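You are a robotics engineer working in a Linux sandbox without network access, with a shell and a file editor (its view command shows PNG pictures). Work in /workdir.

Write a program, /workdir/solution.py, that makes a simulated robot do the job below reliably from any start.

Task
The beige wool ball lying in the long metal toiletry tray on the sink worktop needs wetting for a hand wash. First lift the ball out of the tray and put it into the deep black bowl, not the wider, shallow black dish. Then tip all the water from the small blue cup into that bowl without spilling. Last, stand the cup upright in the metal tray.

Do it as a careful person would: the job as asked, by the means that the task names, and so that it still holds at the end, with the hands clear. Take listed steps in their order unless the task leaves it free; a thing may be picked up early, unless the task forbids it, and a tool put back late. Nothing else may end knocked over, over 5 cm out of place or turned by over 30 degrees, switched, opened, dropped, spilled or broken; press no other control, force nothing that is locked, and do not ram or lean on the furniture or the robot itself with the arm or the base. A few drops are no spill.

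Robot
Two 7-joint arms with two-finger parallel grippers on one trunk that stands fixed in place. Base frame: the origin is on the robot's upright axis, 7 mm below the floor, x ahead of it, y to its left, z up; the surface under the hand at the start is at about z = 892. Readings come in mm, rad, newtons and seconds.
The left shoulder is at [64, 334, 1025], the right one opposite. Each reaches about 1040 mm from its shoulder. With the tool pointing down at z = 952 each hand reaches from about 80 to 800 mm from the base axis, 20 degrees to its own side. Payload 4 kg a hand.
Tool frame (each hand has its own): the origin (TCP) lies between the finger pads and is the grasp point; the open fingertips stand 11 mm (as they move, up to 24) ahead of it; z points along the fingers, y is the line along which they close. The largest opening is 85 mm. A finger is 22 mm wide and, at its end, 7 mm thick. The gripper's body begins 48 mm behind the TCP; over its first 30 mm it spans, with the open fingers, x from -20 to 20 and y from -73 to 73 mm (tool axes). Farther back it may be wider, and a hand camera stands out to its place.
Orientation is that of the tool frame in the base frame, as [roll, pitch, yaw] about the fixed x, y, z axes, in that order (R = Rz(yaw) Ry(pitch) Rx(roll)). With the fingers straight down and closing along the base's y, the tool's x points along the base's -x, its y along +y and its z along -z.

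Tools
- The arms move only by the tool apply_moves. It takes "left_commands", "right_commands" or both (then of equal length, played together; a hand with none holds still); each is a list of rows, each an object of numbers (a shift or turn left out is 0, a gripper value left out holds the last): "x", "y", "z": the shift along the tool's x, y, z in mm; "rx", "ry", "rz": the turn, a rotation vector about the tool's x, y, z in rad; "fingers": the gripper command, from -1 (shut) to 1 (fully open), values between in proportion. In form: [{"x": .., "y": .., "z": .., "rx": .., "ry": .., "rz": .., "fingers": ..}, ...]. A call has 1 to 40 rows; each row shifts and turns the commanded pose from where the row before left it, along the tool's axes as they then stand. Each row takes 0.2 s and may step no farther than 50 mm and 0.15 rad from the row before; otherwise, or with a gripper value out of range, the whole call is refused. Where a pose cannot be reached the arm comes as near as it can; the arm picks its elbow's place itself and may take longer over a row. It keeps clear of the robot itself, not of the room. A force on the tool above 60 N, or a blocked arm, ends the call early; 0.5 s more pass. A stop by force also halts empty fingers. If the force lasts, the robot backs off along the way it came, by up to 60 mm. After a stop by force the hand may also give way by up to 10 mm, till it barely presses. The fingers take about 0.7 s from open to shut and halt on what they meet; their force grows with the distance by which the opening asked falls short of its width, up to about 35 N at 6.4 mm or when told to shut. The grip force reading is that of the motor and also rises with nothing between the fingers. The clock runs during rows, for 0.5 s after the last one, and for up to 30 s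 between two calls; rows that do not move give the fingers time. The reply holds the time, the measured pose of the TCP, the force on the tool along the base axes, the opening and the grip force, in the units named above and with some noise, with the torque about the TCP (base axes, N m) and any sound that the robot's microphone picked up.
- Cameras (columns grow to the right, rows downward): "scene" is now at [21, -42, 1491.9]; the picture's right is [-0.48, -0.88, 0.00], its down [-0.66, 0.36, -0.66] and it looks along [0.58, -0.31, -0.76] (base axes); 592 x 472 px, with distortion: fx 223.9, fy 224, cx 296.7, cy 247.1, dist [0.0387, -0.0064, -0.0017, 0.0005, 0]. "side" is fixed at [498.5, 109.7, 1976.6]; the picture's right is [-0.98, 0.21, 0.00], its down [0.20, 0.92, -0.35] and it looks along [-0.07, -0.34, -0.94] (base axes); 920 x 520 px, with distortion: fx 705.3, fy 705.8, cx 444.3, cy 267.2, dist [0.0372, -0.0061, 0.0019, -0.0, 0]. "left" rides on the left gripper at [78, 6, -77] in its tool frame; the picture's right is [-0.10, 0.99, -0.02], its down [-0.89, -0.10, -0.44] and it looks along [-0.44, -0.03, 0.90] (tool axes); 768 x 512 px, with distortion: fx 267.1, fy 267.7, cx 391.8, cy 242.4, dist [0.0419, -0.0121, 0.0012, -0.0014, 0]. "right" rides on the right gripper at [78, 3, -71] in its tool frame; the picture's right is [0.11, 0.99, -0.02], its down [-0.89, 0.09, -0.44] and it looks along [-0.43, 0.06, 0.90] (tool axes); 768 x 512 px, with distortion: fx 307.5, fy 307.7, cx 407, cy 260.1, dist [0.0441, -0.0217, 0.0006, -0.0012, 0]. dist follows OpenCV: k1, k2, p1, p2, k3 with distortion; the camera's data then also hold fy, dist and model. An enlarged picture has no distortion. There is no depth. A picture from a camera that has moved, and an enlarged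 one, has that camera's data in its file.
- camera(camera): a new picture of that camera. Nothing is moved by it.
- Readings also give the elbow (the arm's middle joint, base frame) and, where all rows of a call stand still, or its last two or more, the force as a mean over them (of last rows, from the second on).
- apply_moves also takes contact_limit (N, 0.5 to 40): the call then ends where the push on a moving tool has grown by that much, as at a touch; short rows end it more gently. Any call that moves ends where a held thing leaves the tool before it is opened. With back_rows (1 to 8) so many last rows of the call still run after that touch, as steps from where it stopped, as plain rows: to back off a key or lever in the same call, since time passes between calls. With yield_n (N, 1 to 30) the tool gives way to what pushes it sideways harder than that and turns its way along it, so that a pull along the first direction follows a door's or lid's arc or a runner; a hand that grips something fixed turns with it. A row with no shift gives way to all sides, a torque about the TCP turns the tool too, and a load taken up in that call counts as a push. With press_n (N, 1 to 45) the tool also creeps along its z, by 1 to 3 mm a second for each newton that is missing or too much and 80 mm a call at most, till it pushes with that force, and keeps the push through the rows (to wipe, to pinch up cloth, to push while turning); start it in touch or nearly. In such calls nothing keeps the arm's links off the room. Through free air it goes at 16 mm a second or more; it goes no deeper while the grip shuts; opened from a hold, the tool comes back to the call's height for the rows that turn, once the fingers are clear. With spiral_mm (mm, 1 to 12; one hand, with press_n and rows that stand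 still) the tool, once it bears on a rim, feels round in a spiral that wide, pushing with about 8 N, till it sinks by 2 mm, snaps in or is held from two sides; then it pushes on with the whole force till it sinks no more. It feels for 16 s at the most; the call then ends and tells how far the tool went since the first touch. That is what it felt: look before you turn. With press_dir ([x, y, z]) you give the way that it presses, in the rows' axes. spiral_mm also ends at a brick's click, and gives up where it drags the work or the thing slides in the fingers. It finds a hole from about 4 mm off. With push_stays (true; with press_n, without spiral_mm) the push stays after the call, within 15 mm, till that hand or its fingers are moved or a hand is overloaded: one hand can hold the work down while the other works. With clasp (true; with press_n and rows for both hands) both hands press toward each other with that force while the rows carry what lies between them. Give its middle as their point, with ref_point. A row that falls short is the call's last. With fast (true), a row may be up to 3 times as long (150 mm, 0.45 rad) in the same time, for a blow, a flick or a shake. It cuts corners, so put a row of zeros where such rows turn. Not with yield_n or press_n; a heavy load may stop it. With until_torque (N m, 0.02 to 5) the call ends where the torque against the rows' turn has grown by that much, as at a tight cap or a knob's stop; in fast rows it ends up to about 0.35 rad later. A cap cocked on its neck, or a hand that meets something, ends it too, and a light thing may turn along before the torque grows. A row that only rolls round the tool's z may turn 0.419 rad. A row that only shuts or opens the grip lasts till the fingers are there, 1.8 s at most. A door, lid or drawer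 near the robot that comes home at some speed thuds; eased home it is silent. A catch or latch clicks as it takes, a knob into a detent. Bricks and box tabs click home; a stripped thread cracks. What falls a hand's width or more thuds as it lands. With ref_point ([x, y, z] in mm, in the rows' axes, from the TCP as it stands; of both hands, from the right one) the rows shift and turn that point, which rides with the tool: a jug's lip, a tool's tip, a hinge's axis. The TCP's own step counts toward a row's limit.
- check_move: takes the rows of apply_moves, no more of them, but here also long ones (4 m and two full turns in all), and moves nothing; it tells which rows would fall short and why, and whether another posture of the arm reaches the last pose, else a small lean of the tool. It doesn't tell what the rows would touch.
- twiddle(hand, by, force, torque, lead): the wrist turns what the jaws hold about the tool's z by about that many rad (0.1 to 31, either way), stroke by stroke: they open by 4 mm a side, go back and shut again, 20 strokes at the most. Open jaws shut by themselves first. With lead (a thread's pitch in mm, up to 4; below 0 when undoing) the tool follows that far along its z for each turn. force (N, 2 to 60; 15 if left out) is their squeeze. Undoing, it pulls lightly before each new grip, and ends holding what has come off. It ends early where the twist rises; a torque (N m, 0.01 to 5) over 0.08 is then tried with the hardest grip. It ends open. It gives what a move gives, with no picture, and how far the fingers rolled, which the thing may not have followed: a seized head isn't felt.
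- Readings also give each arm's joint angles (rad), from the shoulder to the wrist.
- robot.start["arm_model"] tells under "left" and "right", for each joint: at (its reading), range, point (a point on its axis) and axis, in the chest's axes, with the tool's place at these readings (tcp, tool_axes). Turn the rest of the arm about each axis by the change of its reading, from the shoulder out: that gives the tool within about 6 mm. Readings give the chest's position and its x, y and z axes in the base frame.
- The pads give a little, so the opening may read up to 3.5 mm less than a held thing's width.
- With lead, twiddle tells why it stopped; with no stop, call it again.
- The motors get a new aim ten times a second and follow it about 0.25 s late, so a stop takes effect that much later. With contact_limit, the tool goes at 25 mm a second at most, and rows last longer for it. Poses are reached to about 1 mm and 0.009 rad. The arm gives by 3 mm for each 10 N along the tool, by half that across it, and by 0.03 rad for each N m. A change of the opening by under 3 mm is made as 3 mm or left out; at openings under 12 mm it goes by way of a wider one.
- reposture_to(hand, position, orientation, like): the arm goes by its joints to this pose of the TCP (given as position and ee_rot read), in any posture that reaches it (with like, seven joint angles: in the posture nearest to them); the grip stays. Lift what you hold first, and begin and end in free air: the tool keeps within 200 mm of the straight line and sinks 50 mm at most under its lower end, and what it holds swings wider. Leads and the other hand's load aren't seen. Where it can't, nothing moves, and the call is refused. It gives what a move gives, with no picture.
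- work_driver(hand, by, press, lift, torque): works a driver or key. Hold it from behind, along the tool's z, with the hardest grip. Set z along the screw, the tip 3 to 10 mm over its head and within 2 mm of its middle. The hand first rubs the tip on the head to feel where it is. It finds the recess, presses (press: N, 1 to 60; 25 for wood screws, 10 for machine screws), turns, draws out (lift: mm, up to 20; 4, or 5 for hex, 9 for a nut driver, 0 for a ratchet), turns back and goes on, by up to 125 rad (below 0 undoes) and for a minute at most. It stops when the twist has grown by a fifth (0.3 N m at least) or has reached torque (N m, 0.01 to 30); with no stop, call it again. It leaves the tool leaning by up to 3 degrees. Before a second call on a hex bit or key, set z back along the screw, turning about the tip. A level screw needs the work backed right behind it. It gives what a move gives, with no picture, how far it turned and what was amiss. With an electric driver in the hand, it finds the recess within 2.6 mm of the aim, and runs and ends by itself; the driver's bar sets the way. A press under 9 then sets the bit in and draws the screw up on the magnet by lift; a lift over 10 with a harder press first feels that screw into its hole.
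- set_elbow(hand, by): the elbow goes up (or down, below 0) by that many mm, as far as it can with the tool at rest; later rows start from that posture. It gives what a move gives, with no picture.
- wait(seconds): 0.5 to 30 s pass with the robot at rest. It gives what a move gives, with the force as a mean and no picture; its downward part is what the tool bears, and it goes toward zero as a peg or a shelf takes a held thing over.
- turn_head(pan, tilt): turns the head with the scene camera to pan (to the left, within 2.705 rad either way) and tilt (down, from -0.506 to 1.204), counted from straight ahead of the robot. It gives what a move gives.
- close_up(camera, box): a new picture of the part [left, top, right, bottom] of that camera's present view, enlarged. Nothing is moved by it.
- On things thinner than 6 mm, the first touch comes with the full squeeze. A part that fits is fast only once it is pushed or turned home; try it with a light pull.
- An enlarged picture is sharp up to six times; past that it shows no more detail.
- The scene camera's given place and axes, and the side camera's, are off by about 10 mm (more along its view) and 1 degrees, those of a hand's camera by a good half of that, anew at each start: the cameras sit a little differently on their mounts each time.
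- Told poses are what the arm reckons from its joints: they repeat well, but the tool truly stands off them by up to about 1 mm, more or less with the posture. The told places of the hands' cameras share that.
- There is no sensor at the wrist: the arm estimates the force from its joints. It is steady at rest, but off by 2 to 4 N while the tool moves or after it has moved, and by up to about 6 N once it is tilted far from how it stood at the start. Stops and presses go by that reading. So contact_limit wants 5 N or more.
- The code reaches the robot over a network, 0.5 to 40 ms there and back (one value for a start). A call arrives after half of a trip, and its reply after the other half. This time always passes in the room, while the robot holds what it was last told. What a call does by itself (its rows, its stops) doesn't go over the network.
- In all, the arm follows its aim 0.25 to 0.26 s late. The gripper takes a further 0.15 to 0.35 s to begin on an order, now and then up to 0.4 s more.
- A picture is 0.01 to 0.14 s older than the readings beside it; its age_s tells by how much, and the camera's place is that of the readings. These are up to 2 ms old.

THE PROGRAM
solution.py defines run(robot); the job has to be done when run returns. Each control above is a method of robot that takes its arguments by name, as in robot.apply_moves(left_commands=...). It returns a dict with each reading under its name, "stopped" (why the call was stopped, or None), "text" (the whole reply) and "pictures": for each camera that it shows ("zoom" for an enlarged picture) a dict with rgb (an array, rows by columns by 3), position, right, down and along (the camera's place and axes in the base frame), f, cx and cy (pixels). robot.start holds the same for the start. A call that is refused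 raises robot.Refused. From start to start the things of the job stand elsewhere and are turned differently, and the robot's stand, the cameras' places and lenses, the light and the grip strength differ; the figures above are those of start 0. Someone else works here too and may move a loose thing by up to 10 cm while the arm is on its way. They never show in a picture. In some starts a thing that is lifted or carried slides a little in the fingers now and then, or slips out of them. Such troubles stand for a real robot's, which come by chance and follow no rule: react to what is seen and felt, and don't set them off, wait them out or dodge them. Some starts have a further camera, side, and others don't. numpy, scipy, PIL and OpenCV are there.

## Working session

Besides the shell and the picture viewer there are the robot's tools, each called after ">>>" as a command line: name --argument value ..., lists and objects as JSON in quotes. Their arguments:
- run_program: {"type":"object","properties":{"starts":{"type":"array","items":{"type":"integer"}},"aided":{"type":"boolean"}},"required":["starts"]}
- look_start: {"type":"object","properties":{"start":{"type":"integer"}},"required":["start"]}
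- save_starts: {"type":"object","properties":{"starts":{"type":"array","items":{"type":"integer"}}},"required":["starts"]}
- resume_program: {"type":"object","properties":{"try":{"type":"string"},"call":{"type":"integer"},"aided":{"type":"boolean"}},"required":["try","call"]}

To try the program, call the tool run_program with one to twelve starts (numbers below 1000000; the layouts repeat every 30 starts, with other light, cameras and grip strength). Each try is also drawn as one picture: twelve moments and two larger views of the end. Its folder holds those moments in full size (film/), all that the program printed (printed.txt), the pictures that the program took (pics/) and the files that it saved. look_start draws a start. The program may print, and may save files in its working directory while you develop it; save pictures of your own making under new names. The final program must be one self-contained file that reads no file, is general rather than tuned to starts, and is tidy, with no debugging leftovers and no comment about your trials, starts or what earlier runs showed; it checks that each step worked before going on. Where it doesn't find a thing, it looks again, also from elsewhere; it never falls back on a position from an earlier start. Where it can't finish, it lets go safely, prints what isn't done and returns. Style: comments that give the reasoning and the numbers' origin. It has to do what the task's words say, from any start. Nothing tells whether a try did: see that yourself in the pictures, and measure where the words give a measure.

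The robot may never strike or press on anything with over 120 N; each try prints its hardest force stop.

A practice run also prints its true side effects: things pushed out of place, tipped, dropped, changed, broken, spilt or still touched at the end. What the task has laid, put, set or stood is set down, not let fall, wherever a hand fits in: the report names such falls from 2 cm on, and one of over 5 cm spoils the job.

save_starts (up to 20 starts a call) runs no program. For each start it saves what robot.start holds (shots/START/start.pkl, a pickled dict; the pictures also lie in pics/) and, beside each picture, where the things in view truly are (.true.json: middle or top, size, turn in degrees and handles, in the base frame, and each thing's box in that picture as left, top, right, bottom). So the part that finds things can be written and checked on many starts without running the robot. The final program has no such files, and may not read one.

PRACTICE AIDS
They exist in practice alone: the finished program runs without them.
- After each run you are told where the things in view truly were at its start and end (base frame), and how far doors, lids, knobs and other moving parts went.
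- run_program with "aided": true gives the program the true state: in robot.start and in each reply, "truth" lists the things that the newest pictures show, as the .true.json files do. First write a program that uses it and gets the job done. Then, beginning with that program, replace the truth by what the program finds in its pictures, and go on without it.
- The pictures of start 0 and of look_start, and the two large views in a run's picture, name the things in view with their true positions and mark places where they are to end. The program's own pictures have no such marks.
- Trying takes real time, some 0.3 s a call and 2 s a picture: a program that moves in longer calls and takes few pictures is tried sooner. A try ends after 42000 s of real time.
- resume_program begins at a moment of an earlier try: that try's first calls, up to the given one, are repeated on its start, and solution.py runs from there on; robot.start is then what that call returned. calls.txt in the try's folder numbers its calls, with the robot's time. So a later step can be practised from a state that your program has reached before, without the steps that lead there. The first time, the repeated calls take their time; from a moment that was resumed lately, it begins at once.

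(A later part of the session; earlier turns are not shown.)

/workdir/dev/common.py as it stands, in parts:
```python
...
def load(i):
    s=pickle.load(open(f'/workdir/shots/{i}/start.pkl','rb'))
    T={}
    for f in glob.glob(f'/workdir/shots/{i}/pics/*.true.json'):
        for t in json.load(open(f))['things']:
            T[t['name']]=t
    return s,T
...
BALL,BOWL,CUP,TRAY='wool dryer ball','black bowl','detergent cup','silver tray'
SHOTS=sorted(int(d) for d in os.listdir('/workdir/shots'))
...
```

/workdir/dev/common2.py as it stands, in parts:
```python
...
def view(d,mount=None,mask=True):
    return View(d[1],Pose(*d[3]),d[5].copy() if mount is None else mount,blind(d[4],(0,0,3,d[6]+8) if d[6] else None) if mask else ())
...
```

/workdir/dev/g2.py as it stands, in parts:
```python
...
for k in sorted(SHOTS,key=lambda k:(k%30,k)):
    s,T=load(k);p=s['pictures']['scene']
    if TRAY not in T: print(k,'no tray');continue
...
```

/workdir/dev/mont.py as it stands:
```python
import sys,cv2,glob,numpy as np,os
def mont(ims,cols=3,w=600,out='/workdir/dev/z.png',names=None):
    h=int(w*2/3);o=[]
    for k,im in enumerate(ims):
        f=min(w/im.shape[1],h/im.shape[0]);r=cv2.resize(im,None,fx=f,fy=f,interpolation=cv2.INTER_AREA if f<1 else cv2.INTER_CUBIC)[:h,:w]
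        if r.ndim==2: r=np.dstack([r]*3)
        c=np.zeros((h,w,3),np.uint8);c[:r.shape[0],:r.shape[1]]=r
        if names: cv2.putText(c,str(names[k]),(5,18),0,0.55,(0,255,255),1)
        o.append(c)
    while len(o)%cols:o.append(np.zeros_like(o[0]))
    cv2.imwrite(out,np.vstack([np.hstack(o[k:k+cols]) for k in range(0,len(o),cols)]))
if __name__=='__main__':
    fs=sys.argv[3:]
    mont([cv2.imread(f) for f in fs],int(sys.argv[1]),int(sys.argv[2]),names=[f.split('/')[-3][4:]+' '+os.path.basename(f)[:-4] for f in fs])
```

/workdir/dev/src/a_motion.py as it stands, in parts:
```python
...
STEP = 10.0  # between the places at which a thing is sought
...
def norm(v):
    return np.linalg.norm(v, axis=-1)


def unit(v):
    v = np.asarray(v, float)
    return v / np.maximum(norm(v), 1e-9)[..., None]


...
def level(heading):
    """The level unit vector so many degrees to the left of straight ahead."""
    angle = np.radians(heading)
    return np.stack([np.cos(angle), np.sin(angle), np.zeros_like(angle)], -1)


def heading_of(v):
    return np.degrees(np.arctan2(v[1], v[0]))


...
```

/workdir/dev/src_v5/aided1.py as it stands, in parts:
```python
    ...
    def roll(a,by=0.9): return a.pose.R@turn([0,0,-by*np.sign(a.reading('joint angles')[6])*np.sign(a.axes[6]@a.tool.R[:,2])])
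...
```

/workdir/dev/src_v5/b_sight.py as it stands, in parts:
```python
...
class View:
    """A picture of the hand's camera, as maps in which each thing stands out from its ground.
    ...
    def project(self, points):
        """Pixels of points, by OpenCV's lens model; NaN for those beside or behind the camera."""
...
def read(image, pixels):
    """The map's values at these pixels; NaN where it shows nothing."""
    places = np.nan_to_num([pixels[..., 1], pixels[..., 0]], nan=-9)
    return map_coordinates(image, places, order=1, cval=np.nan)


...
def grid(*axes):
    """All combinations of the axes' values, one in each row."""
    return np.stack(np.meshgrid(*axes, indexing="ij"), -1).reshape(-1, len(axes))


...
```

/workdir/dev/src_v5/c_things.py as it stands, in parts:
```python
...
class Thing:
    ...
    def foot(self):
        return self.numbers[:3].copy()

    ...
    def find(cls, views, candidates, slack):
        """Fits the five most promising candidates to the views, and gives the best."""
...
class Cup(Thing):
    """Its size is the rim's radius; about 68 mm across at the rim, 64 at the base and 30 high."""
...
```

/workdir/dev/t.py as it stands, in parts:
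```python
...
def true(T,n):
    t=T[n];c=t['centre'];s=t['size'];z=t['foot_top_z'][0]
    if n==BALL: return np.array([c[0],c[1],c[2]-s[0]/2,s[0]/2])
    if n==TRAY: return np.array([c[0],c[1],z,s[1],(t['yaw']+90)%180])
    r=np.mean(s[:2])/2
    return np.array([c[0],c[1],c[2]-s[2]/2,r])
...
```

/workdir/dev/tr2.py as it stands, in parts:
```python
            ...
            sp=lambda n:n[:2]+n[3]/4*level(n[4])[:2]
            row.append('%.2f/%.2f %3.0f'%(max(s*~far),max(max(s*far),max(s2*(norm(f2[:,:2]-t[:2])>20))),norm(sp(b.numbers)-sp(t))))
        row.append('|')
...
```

View /workdir/dev/z.png

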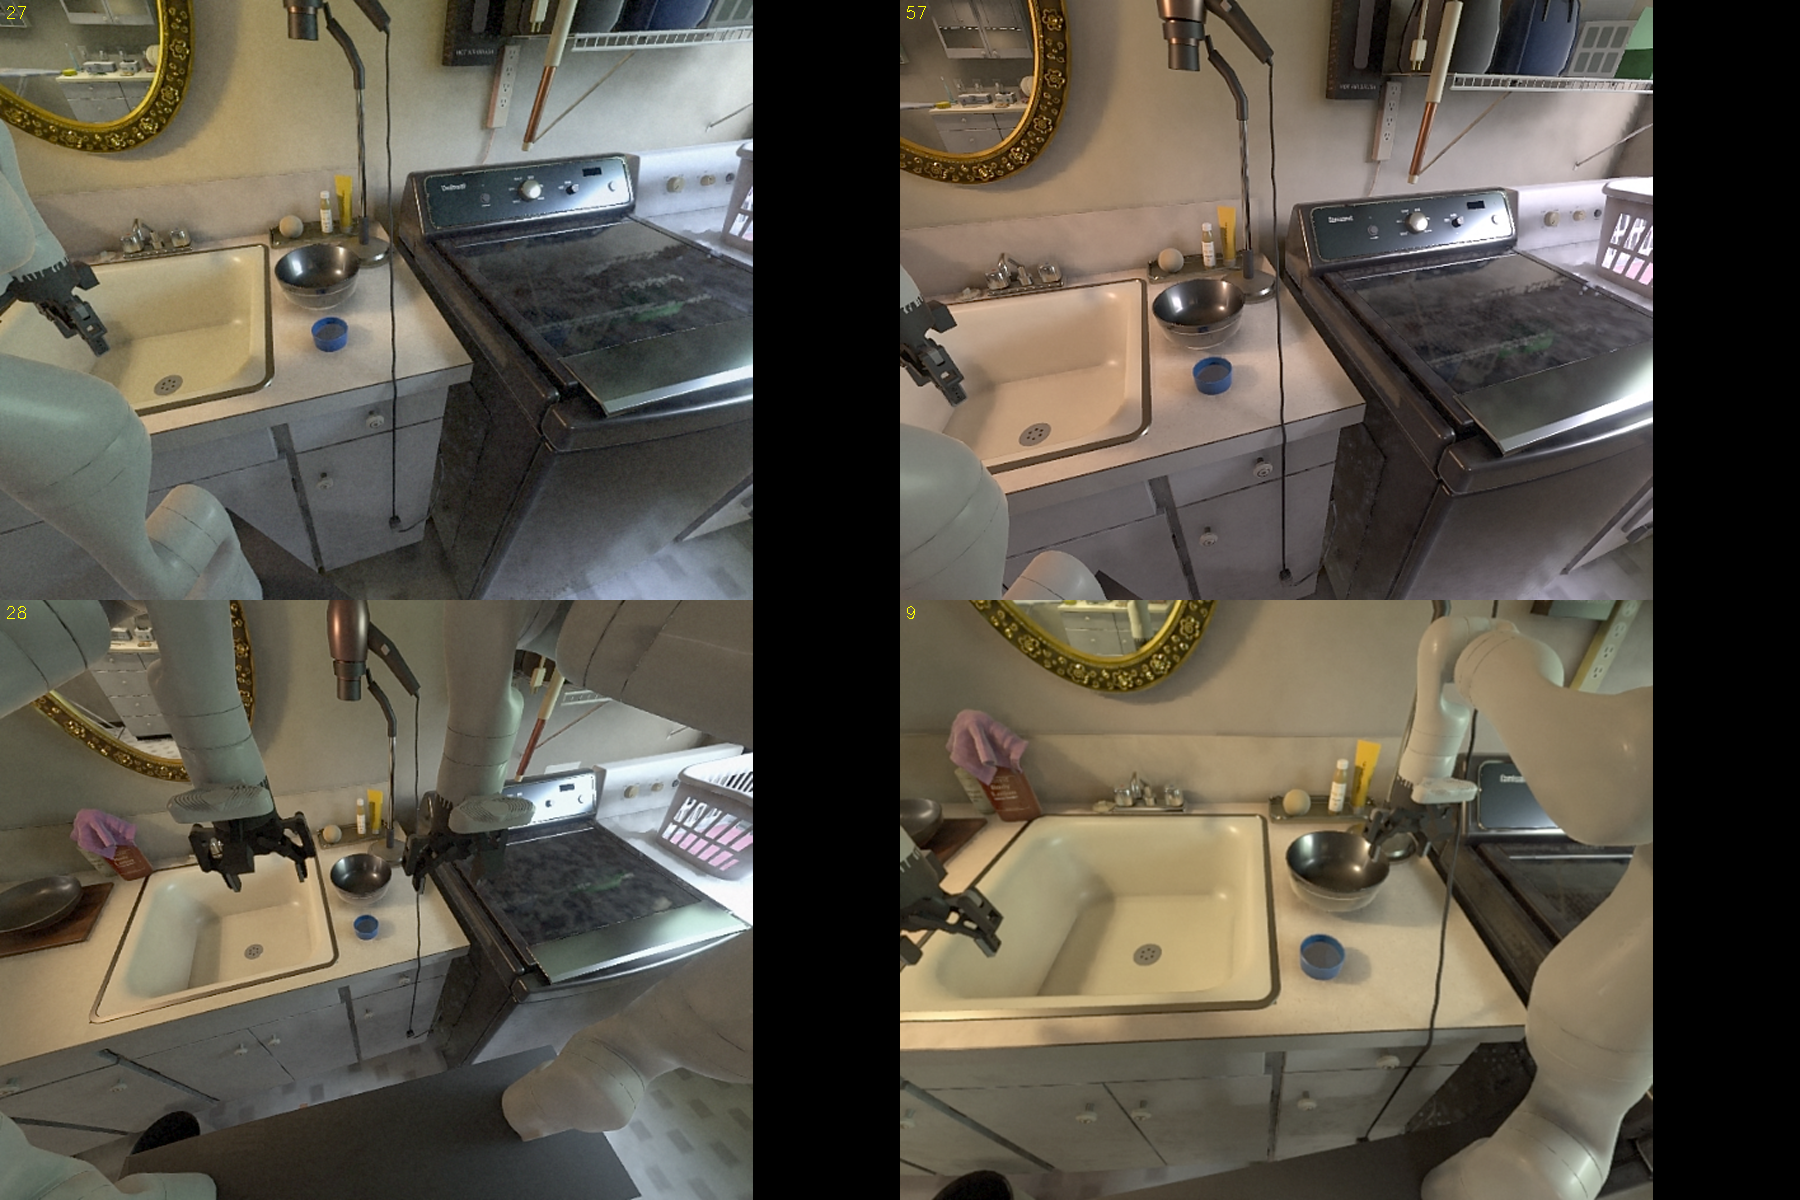

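```bash
cd /workdir/dev; cat > g3.py <<'E'
from t import *
def wall_heading(view):
    rows, columns = np.indices(view.whole.shape)
    down, right = np.gradient(view.whole)
    rays = np.dstack([(np.dstack([columns, rows]) - view.middle) / view.focal, np.ones(rows.shape)])
    normals = unit(np.cross(rays, np.dstack([-down, right, 0 * rows]))).reshape(-1,3) @ view.told.R.T
    weights = np.minimum(np.hypot(down, right).ravel(), 0.1) ** 2 * (np.abs(normals[:, 2]) > 0.15)
    votes = np.bincount(np.int32(heading_of(normals.T) % 90 + 0.5) % 90, weights)
    v=votes+np.roll(votes,1)+np.roll(votes,-1)
    k=v.argmax();o=np.roll(v,-k)[10:-10].max()
    return k,v[k]/o
res=[]
for k in sorted(SHOTS,key=lambda k:(k%30,k)):
    s,T=load(k);p=s['pictures']['scene'];t0=time.process_time()
    v=View(p,None,np.zeros(6))
    dark=v.maps['dark']-np.percentile(v.maps['dark'],25)
    v.maps['blue']=np.minimum(v.maps['blue'],dark)
    cups=grid(np.arange(150,1050,STEP),np.arange(-900,900,STEP),np.arange(840,1030,45))
    cups=np.c_[cups,cups[:,2]*0.0374]
    c=Cup.find([v],cups,(STEP,STEP,20,0.1));t=true(T,CUP)
    sc,f=Cup.last;far=norm(f[:,:2]-t[:2])>100
    h,m=wall_heading(v);ht=(T[TRAY]['yaw']+90)%180-90
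    print(k,(c.numbers-t)[:3].round(),'%.2f/%.2f'%(max(list(sc[~far])+[0]),max(list(sc[far])+[0])),'h %d m %.2f'%((h-ht+45)%90-45,m),'%.1fs'%(time.process_time()-t0),end=' | ' if len(res)%2==0 else '\n');res.append(0)
E
python3 g3.py
```

```text
0 [ 10. -21. -16.] 0.98/0.61 h 1 m 3.05 1.0s | 30 [  4.   2. -27.] 0.95/0.44 h 1 m 2.21 1.0s
1 [18. -0. -7.] 0.96/0.51 h 0 m 2.65 1.0s | 31 [-1. -8. -2.] 0.91/0.57 h 2 m 2.60 0.9s
2 [-10.  11.  -5.] 0.92/0.56 h 1 m 2.38 1.0s | 32 [-4. 11. -2.] 0.94/0.00 h 3 m 2.01 1.1s
62 [10.  6. -7.] 0.95/0.54 h 1 m 2.65 1.0s | 92 [12. 18. -1.] 0.96/0.00 h 1 m 2.33 1.0s
122 [ -5. -20.  -9.] 0.96/0.57 h 1 m 2.33 0.9s | 152 [ 12.  -6. -15.] 0.92/0.57 h 0 m 2.10 1.0s
182 [-14.  -2.  -8.] 0.93/0.59 h 1 m 1.37 0.9s | 212 [8. 1. 2.] 0.93/0.59 h 2 m 1.86 1.1s
3 [ 18.  14. -19.] 1.00/0.00 h 2 m 2.43 0.9s | 33 [11. -3. -2.] 1.00/0.71 h 0 m 1.71 0.9s
63 [ 11.  -6. -26.] 1.00/0.00 h 0 m 2.01 1.0s | 93 [-14.   8. -12.] 1.00/0.00 h 1 m 1.69 1.0s
4 [  5.   8. -11.] 0.88/0.43 h 0 m 2.84 1.0s | 34 [ 6.  8. -4.] 0.94/0.50 h 2 m 2.57 0.9s
5 [-15.  -0.  -6.] 0.92/0.51 h 1 m 2.58 1.0s | 35 [  3. -10. -20.] 0.99/0.76 h 0 m 2.94 1.1s
6 [  0.  15. -11.] 0.97/0.47 h 0 m 1.65 0.9s | 36 [  1. -19. -29.] 0.94/0.49 h -2 m 2.29 0.9s
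66 [ 28.  -3. -10.] 0.95/0.59 h 1 m 2.31 0.9s | 96 [ 14. -29.  -7.] 0.93/0.39 h -2 m 2.21 1.0s
126 [11. -6. -5.] 0.94/0.46 h -2 m 2.07 1.0s | 156 [ 10.  -6. -17.] 0.95/0.59 h 3 m 1.64 0.9s
186 [ 18. -21. -10.] 0.95/0.44 h -1 m 2.17 0.9s | 216 [ 22. -17.  -1.] 0.97/0.62 h -2 m 2.15 0.9s
246 [-16.  15.   3.] 0.96/0.61 h 2 m 2.06 0.8s | 276 [-6. 13. -1.] 0.95/0.52 h 0 m 2.34 1.0s
7 [-7.  4. -4.] 0.92/0.60 h 0 m 2.59 1.0s | 37 [-22.   4.   5.] 0.98/0.54 h -2 m 2.86 1.1s
8 [ 19. -21.  -5.] 0.93/0.49 h 1 m 2.38 1.0s | 38 [19.  7. -6.] 0.94/0.46 h 0 m 2.18 1.0s
68 [  9. -11.  -5.] 0.94/0.53 h 1 m 2.43 1.0s | 98 [-11.  -6. -19.] 0.95/0.57 h 1 m 1.78 1.0s
128 [ 21.   6. -17.] 0.89/0.55 h 1 m 1.91 0.9s | 158 [ 11. -18. -14.] 0.90/0.44 h 1 m 2.29 1.0s
188 [  2. -13.  -8.] 0.91/0.58 h 1 m 2.27 1.1s | 218 [  7.   5. -26.] 0.89/0.56 h 1 m 2.03 1.0s
248 [29. 14. -5.] 0.91/0.54 h 1 m 2.36 1.0s | 278 [ 10. -11. -15.] 0.90/0.50 h -1 m 2.61 0.9s
308 [ 19.   7. -16.] 0.88/0.53 h 0 m 2.38 1.0s | 338 [18.  6. -9.] 0.94/0.61 h 0 m 1.82 1.0s
9 [27.  9.  0.] 0.90/0.58 h 0 m 2.20 1.0s | 39 [  1. -17.  -8.] 0.95/0.58 h 1 m 2.26 1.0s
69 [ 7. -1. -2.] 0.95/0.57 h 1 m 1.92 0.9s | 99 [15. -6. -7.] 0.93/0.56 h 3 m 2.14 0.9s
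129 [ 5.  7. -6.] 0.92/0.58 h -1 m 1.74 0.9s | 159 [ 20.  -6. -12.] 0.93/0.51 h 3 m 1.93 0.9s
189 [ -4.  -1. -24.] 0.93/0.45 h 0 m 2.40 0.9s | 219 [  4. -24. -12.] 0.93/0.60 h 1 m 2.36 1.0s
249 [11.  9. -3.] 0.91/0.57 h 2 m 2.38 0.9s | 279 [ 11. -18.  -9.] 0.94/0.55 h 0 m 2.34 1.1s
10 [ -8.  -2. -16.] 0.84/0.53 h -1 m 2.41 0.9s | 40 [ 14.  -5. -14.] 0.98/0.70 h 0 m 2.50 1.1s
11 [ 11.   4. -30.] 0.91/0.47 h 1 m 3.17 0.9s | 12 [-3. -8. -8.] 0.95/0.51 h 1 m 2.85 1.0s
42 [ 0. -9. -5.] 0.95/0.45 h 0 m 2.80 1.0s | 72 [ 10. -16. -12.] 0.91/0.49 h 0 m 2.27 1.0s
102 [ 11.  -7. -16.] 0.92/0.45 h 1 m 2.48 1.0s | 13 [16. -9. -5.] 0.96/0.42 h -1 m 2.14 0.9s
43 [-1. 13.  1.] 0.97/0.65 h -1 m 2.39 0.8s | 14 [  2.  -2. -10.] 0.93/0.59 h 2 m 3.08 0.9s
15 [ 4. -9.  6.] 0.95/0.57 h 0 m 2.73 0.9s | 45 [ 6. 13.  0.] 0.91/0.75 h 0 m 2.14 1.0s
16 [  7.   7. -21.] 0.98/0.49 h 0 m 2.24 0.9s | 46 [  4.   2. -14.] 0.97/0.51 h 0 m 2.66 1.1s
76 [-3. -2. -9.] 0.96/0.54 h -1 m 2.89 1.1s | 106 [10.  3. -5.] 0.98/0.51 h -1 m 2.64 0.9s
17 [13. -2. -6.] 0.95/0.78 h -3 m 3.19 1.0s | 18 [-11.  -1.  -8.] 0.93/0.59 h 2 m 2.49 1.0s
48 [10.  5. 18.] 0.95/0.64 h 3 m 3.15 1.0s | 78 [ 2. -2. -2.] 0.94/0.67 h 1 m 2.74 1.0s
108 [-5. 19. -2.] 0.96/0.64 h 3 m 2.08 1.1s | 19 [ 10.  -2. -18.] 0.97/0.87 h -1 m 1.71 1.0s
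49 [-12.   7.  -3.] 0.98/0.59 h -1 m 2.24 1.0s | 20 [13.  2. -5.] 0.94/0.43 h 1 m 2.35 1.1s
21 [-3. 13. -4.] 0.95/0.59 h 1 m 2.38 1.0s | 22 [ 24.  -2. -15.] 0.99/0.52 h 2 m 2.08 1.0s
23 [-5.  9. -7.] 0.95/0.51 h 2 m 2.51 1.1s | 24 [  9.   3. -15.] 0.94/0.60 h 2 m 2.40 0.9s
25 [16. 10. -6.] 0.94/0.52 h 2 m 2.57 1.0s | 26 [ -3.  -2. -10.] 0.94/0.46 h 0 m 2.05 1.2s
56 [ 38.  -0. -18.] 0.97/0.00 h 1 m 2.05 1.0s | 27 [ 31.   8. -20.] 0.98/0.59 h -2 m 1.16 0.9s
57 [27. 15.  4.] 0.98/0.56 h -1 m 1.46 1.1s | 87 [30.  8. -2.] 0.98/0.65 h -1 m 1.21 1.0s
117 [ 22.  -1. -15.] 0.98/0.65 h 0 m 1.48 1.1s | 147 [10.  6. -1.] 0.97/0.62 h 0 m 1.40 1.1s
177 [ 5.  2. -9.] 0.97/0.60 h -1 m 1.25 1.0s | 207 [4. 4. 2.] 1.00/0.56 h -1 m 1.45 1.1s
237 [-3.  7.  2.] 0.96/0.60 h -1 m 1.46 1.0s | 28 [  1.  -9. -24.] 0.96/0.58 h 1 m 1.93 1.0s
58 [12. -5. -7.] 0.97/0.54 h 2 m 2.24 1.0s | 88 [ -5. -11. -28.] 0.95/0.53 h 0 m 2.21 1.0s
29 [ 24.  -5. -14.] 0.95/0.55 h 1 m 2.41 0.9s | 
```

```bash
cd /workdir/dev; cat > g4.py <<'E'
from t import *
def wall_heading(view,blur,cap,zmin):
    rows, columns = np.indices(view.whole.shape)
    down, right = np.gradient(cv2.GaussianBlur(view.whole,(0,0),blur) if blur else view.whole)
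    rays = np.dstack([(np.dstack([columns, rows]) - view.middle) / view.focal, np.ones(rows.shape)])
    normals = unit(np.cross(rays, np.dstack([-down, right, 0 * rows]))).reshape(-1,3) @ view.told.R.T
    weights = np.minimum(np.hypot(down, right).ravel(), cap) ** 2 * (np.abs(normals[:, 2]) > zmin)
    votes = np.bincount(np.int32(heading_of(normals.T) % 90 + 0.5) % 90, weights)
    v=votes+np.roll(votes,1)+np.roll(votes,-1)
    k=v.argmax();o=np.roll(v,-k)[10:-10]
    return k,v[k]/o.max(),o.argmax()+10
def wall2(view,cup,reach=450):
    # top view of the worktop's plane; straight edges add up along the rows and columns
    line=np.arange(-reach,reach+1,4.);sc=[]
    g=grid(line,line)
    for h in range(0,90,2):
        top=read(view.whole,view.project(cup+g@level(np.array([h,h+90.])))).reshape(len(line),-1)
        sc.append(sum((np.nansum(np.clip(np.diff(t,axis=0),-.1,.1),1)**2).sum() for t in (top,top.T)))
    v=np.array(sc);k=v.argmax();o=np.roll(v,-k)[5:-5]
    return 2*k,v[k]/o.max(),o.argmax()*2+10
V=[]
for k in [27,57,87,177,182,33,6,156,19,129,0,10,28,21]:
    s,T=load(k);V.append((k,View(s['pictures']['scene'],None,np.zeros(6)),(T[TRAY]['yaw']+90)%180-90,true(T,CUP)[:3]))
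for a in ((0,.1,.15),(1,.1,.15),(2,.05,.15),(1.5,.04,.4)):
    print(a,*['%d:%d/%.2f/%d'%(k,(h-ht+45)%90-45,m,o) for k,v,ht,c in V for h,m,o in [wall_heading(v,*a)]])
t0=time.time()
print(*['%d:%d/%.2f/%d'%(k,(h-ht+45)%90-45,m,o) for k,v,ht,c in V for h,m,o in [wall2(v,c)]],(time.time()-t0)/len(V))
for k in (19,17,35,45,33,40,78,87):
    s,T=load(k);v=View(s['pictures']['scene'],None,np.zeros(6))
    v.maps['blue']=np.minimum(v.maps['blue'],v.maps['dark']-np.percentile(v.maps['dark'],25))
    cups=grid(np.arange(150,1050,STEP),np.arange(-900,900,STEP),np.arange(840,1030,45));cups=np.c_[cups,cups[:,2]*0.0374]
    c=Cup.find([v],cups,(STEP,STEP,20,0.1));sc,f=Cup.last;far=norm(f[:,:2]-c.foot[:2])>100;i=np.argmax(sc*far);print(k,sc[i].round(2),f[i].round(),v.project(f[i,:3]).round())
E
python3 g4.py
```

```text
(0, 0.1, 0.15) 27:-2/1.16/10 57:-1/1.46/11 87:-1/1.21/11 177:-1/1.25/10 182:1/1.37/27 33:0/1.71/26 6:0/1.65/10 156:3/1.64/79 19:-1/1.71/73 129:-1/1.74/10 0:1/3.05/10 10:-1/2.41/10 28:1/1.93/79 21:1/2.38/10
(1, 0.1, 0.15) 27:-2/1.38/12 57:-1/1.67/11 87:-1/1.36/11 177:-1/1.53/10 182:1/1.58/27 33:1/2.19/25 6:-1/2.00/63 156:-1/2.44/66 19:0/1.99/72 129:0/2.24/10 0:1/3.52/10 10:-1/2.97/10 28:1/2.38/79 21:1/3.20/27
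(2, 0.05, 0.15) 27:-1/1.52/11 57:-1/1.67/11 87:1/1.40/10 177:-1/1.65/10 182:0/1.51/28 33:1/2.15/25 6:-1/2.07/10 156:-1/2.30/66 19:0/2.08/72 129:0/2.07/10 0:1/2.99/10 10:-2/2.49/10 28:0/2.36/79 21:1/2.91/27
(1.5, 0.04, 0.4) 27:1/1.64/79 57:-1/1.78/10 87:-1/1.43/10 177:1/1.74/78 182:1/1.77/27 33:1/1.85/10 6:-1/1.88/20 156:-1/2.49/79 19:0/1.30/72 129:0/2.62/10 0:0/2.27/10 10:-2/1.87/79 28:0/2.27/79 21:1/3.08/27
27:-1/3.18/74 57:-1/3.35/74 87:-1/3.26/74 177:-1/3.75/74 182:-1/3.27/72 33:1/2.45/72 6:-1/1.40/44 156:-3/1.95/50 19:0/3.34/62 129:-1/2.32/78 0:0/2.65/18 10:-2/2.79/18 28:1/2.63/70 21:1/2.65/76 0.39580091408320833
19 0.87 [ 663. -823.  978.   36.] [338. 168.]
17 0.78 [ 787. -904.  832.   31.] [454. 212.]
35 0.76 [ 802. -862.  843.   31.] [360. 101.]
45 0.75 [ 762. -852.  846.   31.] [389. 173.]
33 0.71 [ 756. -846.  972.   36.] [441. 237.]
40 0.7 [ 709. -894.  843.   31.] [435. 180.]
78 0.67 [ 714. -429.  887.   33.] [304. 247.]
87 0.65 [819. 793. 846.  31.] [236. 243.]
```

```bash
cd /workdir/dev; cat > g5.py <<'E'
from t import *
def squareness(view,cup,h,clip):
    line=np.arange(-250,500,4.)
    places=cup+grid(line,line)@level(h+np.array([0,90]))
    plan=read(view.whole,view.project(places)).reshape(len(line),-1)
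    return [norm(np.nansum(np.clip(np.diff(t,axis=0),-clip,clip),1)) for t in (plan,plan.T)]
R=[]
for k in SHOTS:
    s,T=load(k);v=View(s['pictures']['scene'],None,np.zeros(6));ht=(T[TRAY]['yaw']+90)%180-90;c=true(T,CUP)[:3]
    hs=heading_of(c)+np.arange(-20,70,2);row=[k]
    for clip in (.05,.15):
        q=np.array([squareness(v,c,h,clip) for h in hs])
        for sc in (q.prod(1),):
            i=sc.argmax();row+=[hs[i]-ht,sc[i]/sc[np.abs(hs-hs[i])>9].max()]
    R.append(row)
R=np.array(R);print(R.min(0),R.max(0));print(R[R[:,0]%30==27]);print(R[np.argsort(R[:,2])[:4]])
E
python3 g5.py
```

```text
[ 0.   -4.01  1.23 -4.01  1.79] [338.    2.3   2.6   2.3   4. ]
[[ 27.     0.29   1.88   0.29   2.43]
 [ 57.     0.29   1.77   0.29   2.14]
 [ 87.     0.29   1.77   0.29   2.4 ]
 [117.     0.29   2.31   0.29   3.14]
 [147.     0.29   1.9    0.29   2.47]
 [177.     0.29   2.33   0.29   3.06]
 [207.    -1.71   1.7   -1.71   1.96]
 [237.     0.29   1.58   0.29   2.08]]
[[ 96.    -1.14   1.23  -1.14   1.79]
 [ 16.    -2.56   1.33  -2.56   2.06]
 [102.     1.15   1.33   1.15   2.02]
 [ 12.    -0.85   1.36  -0.85   2.07]]
```

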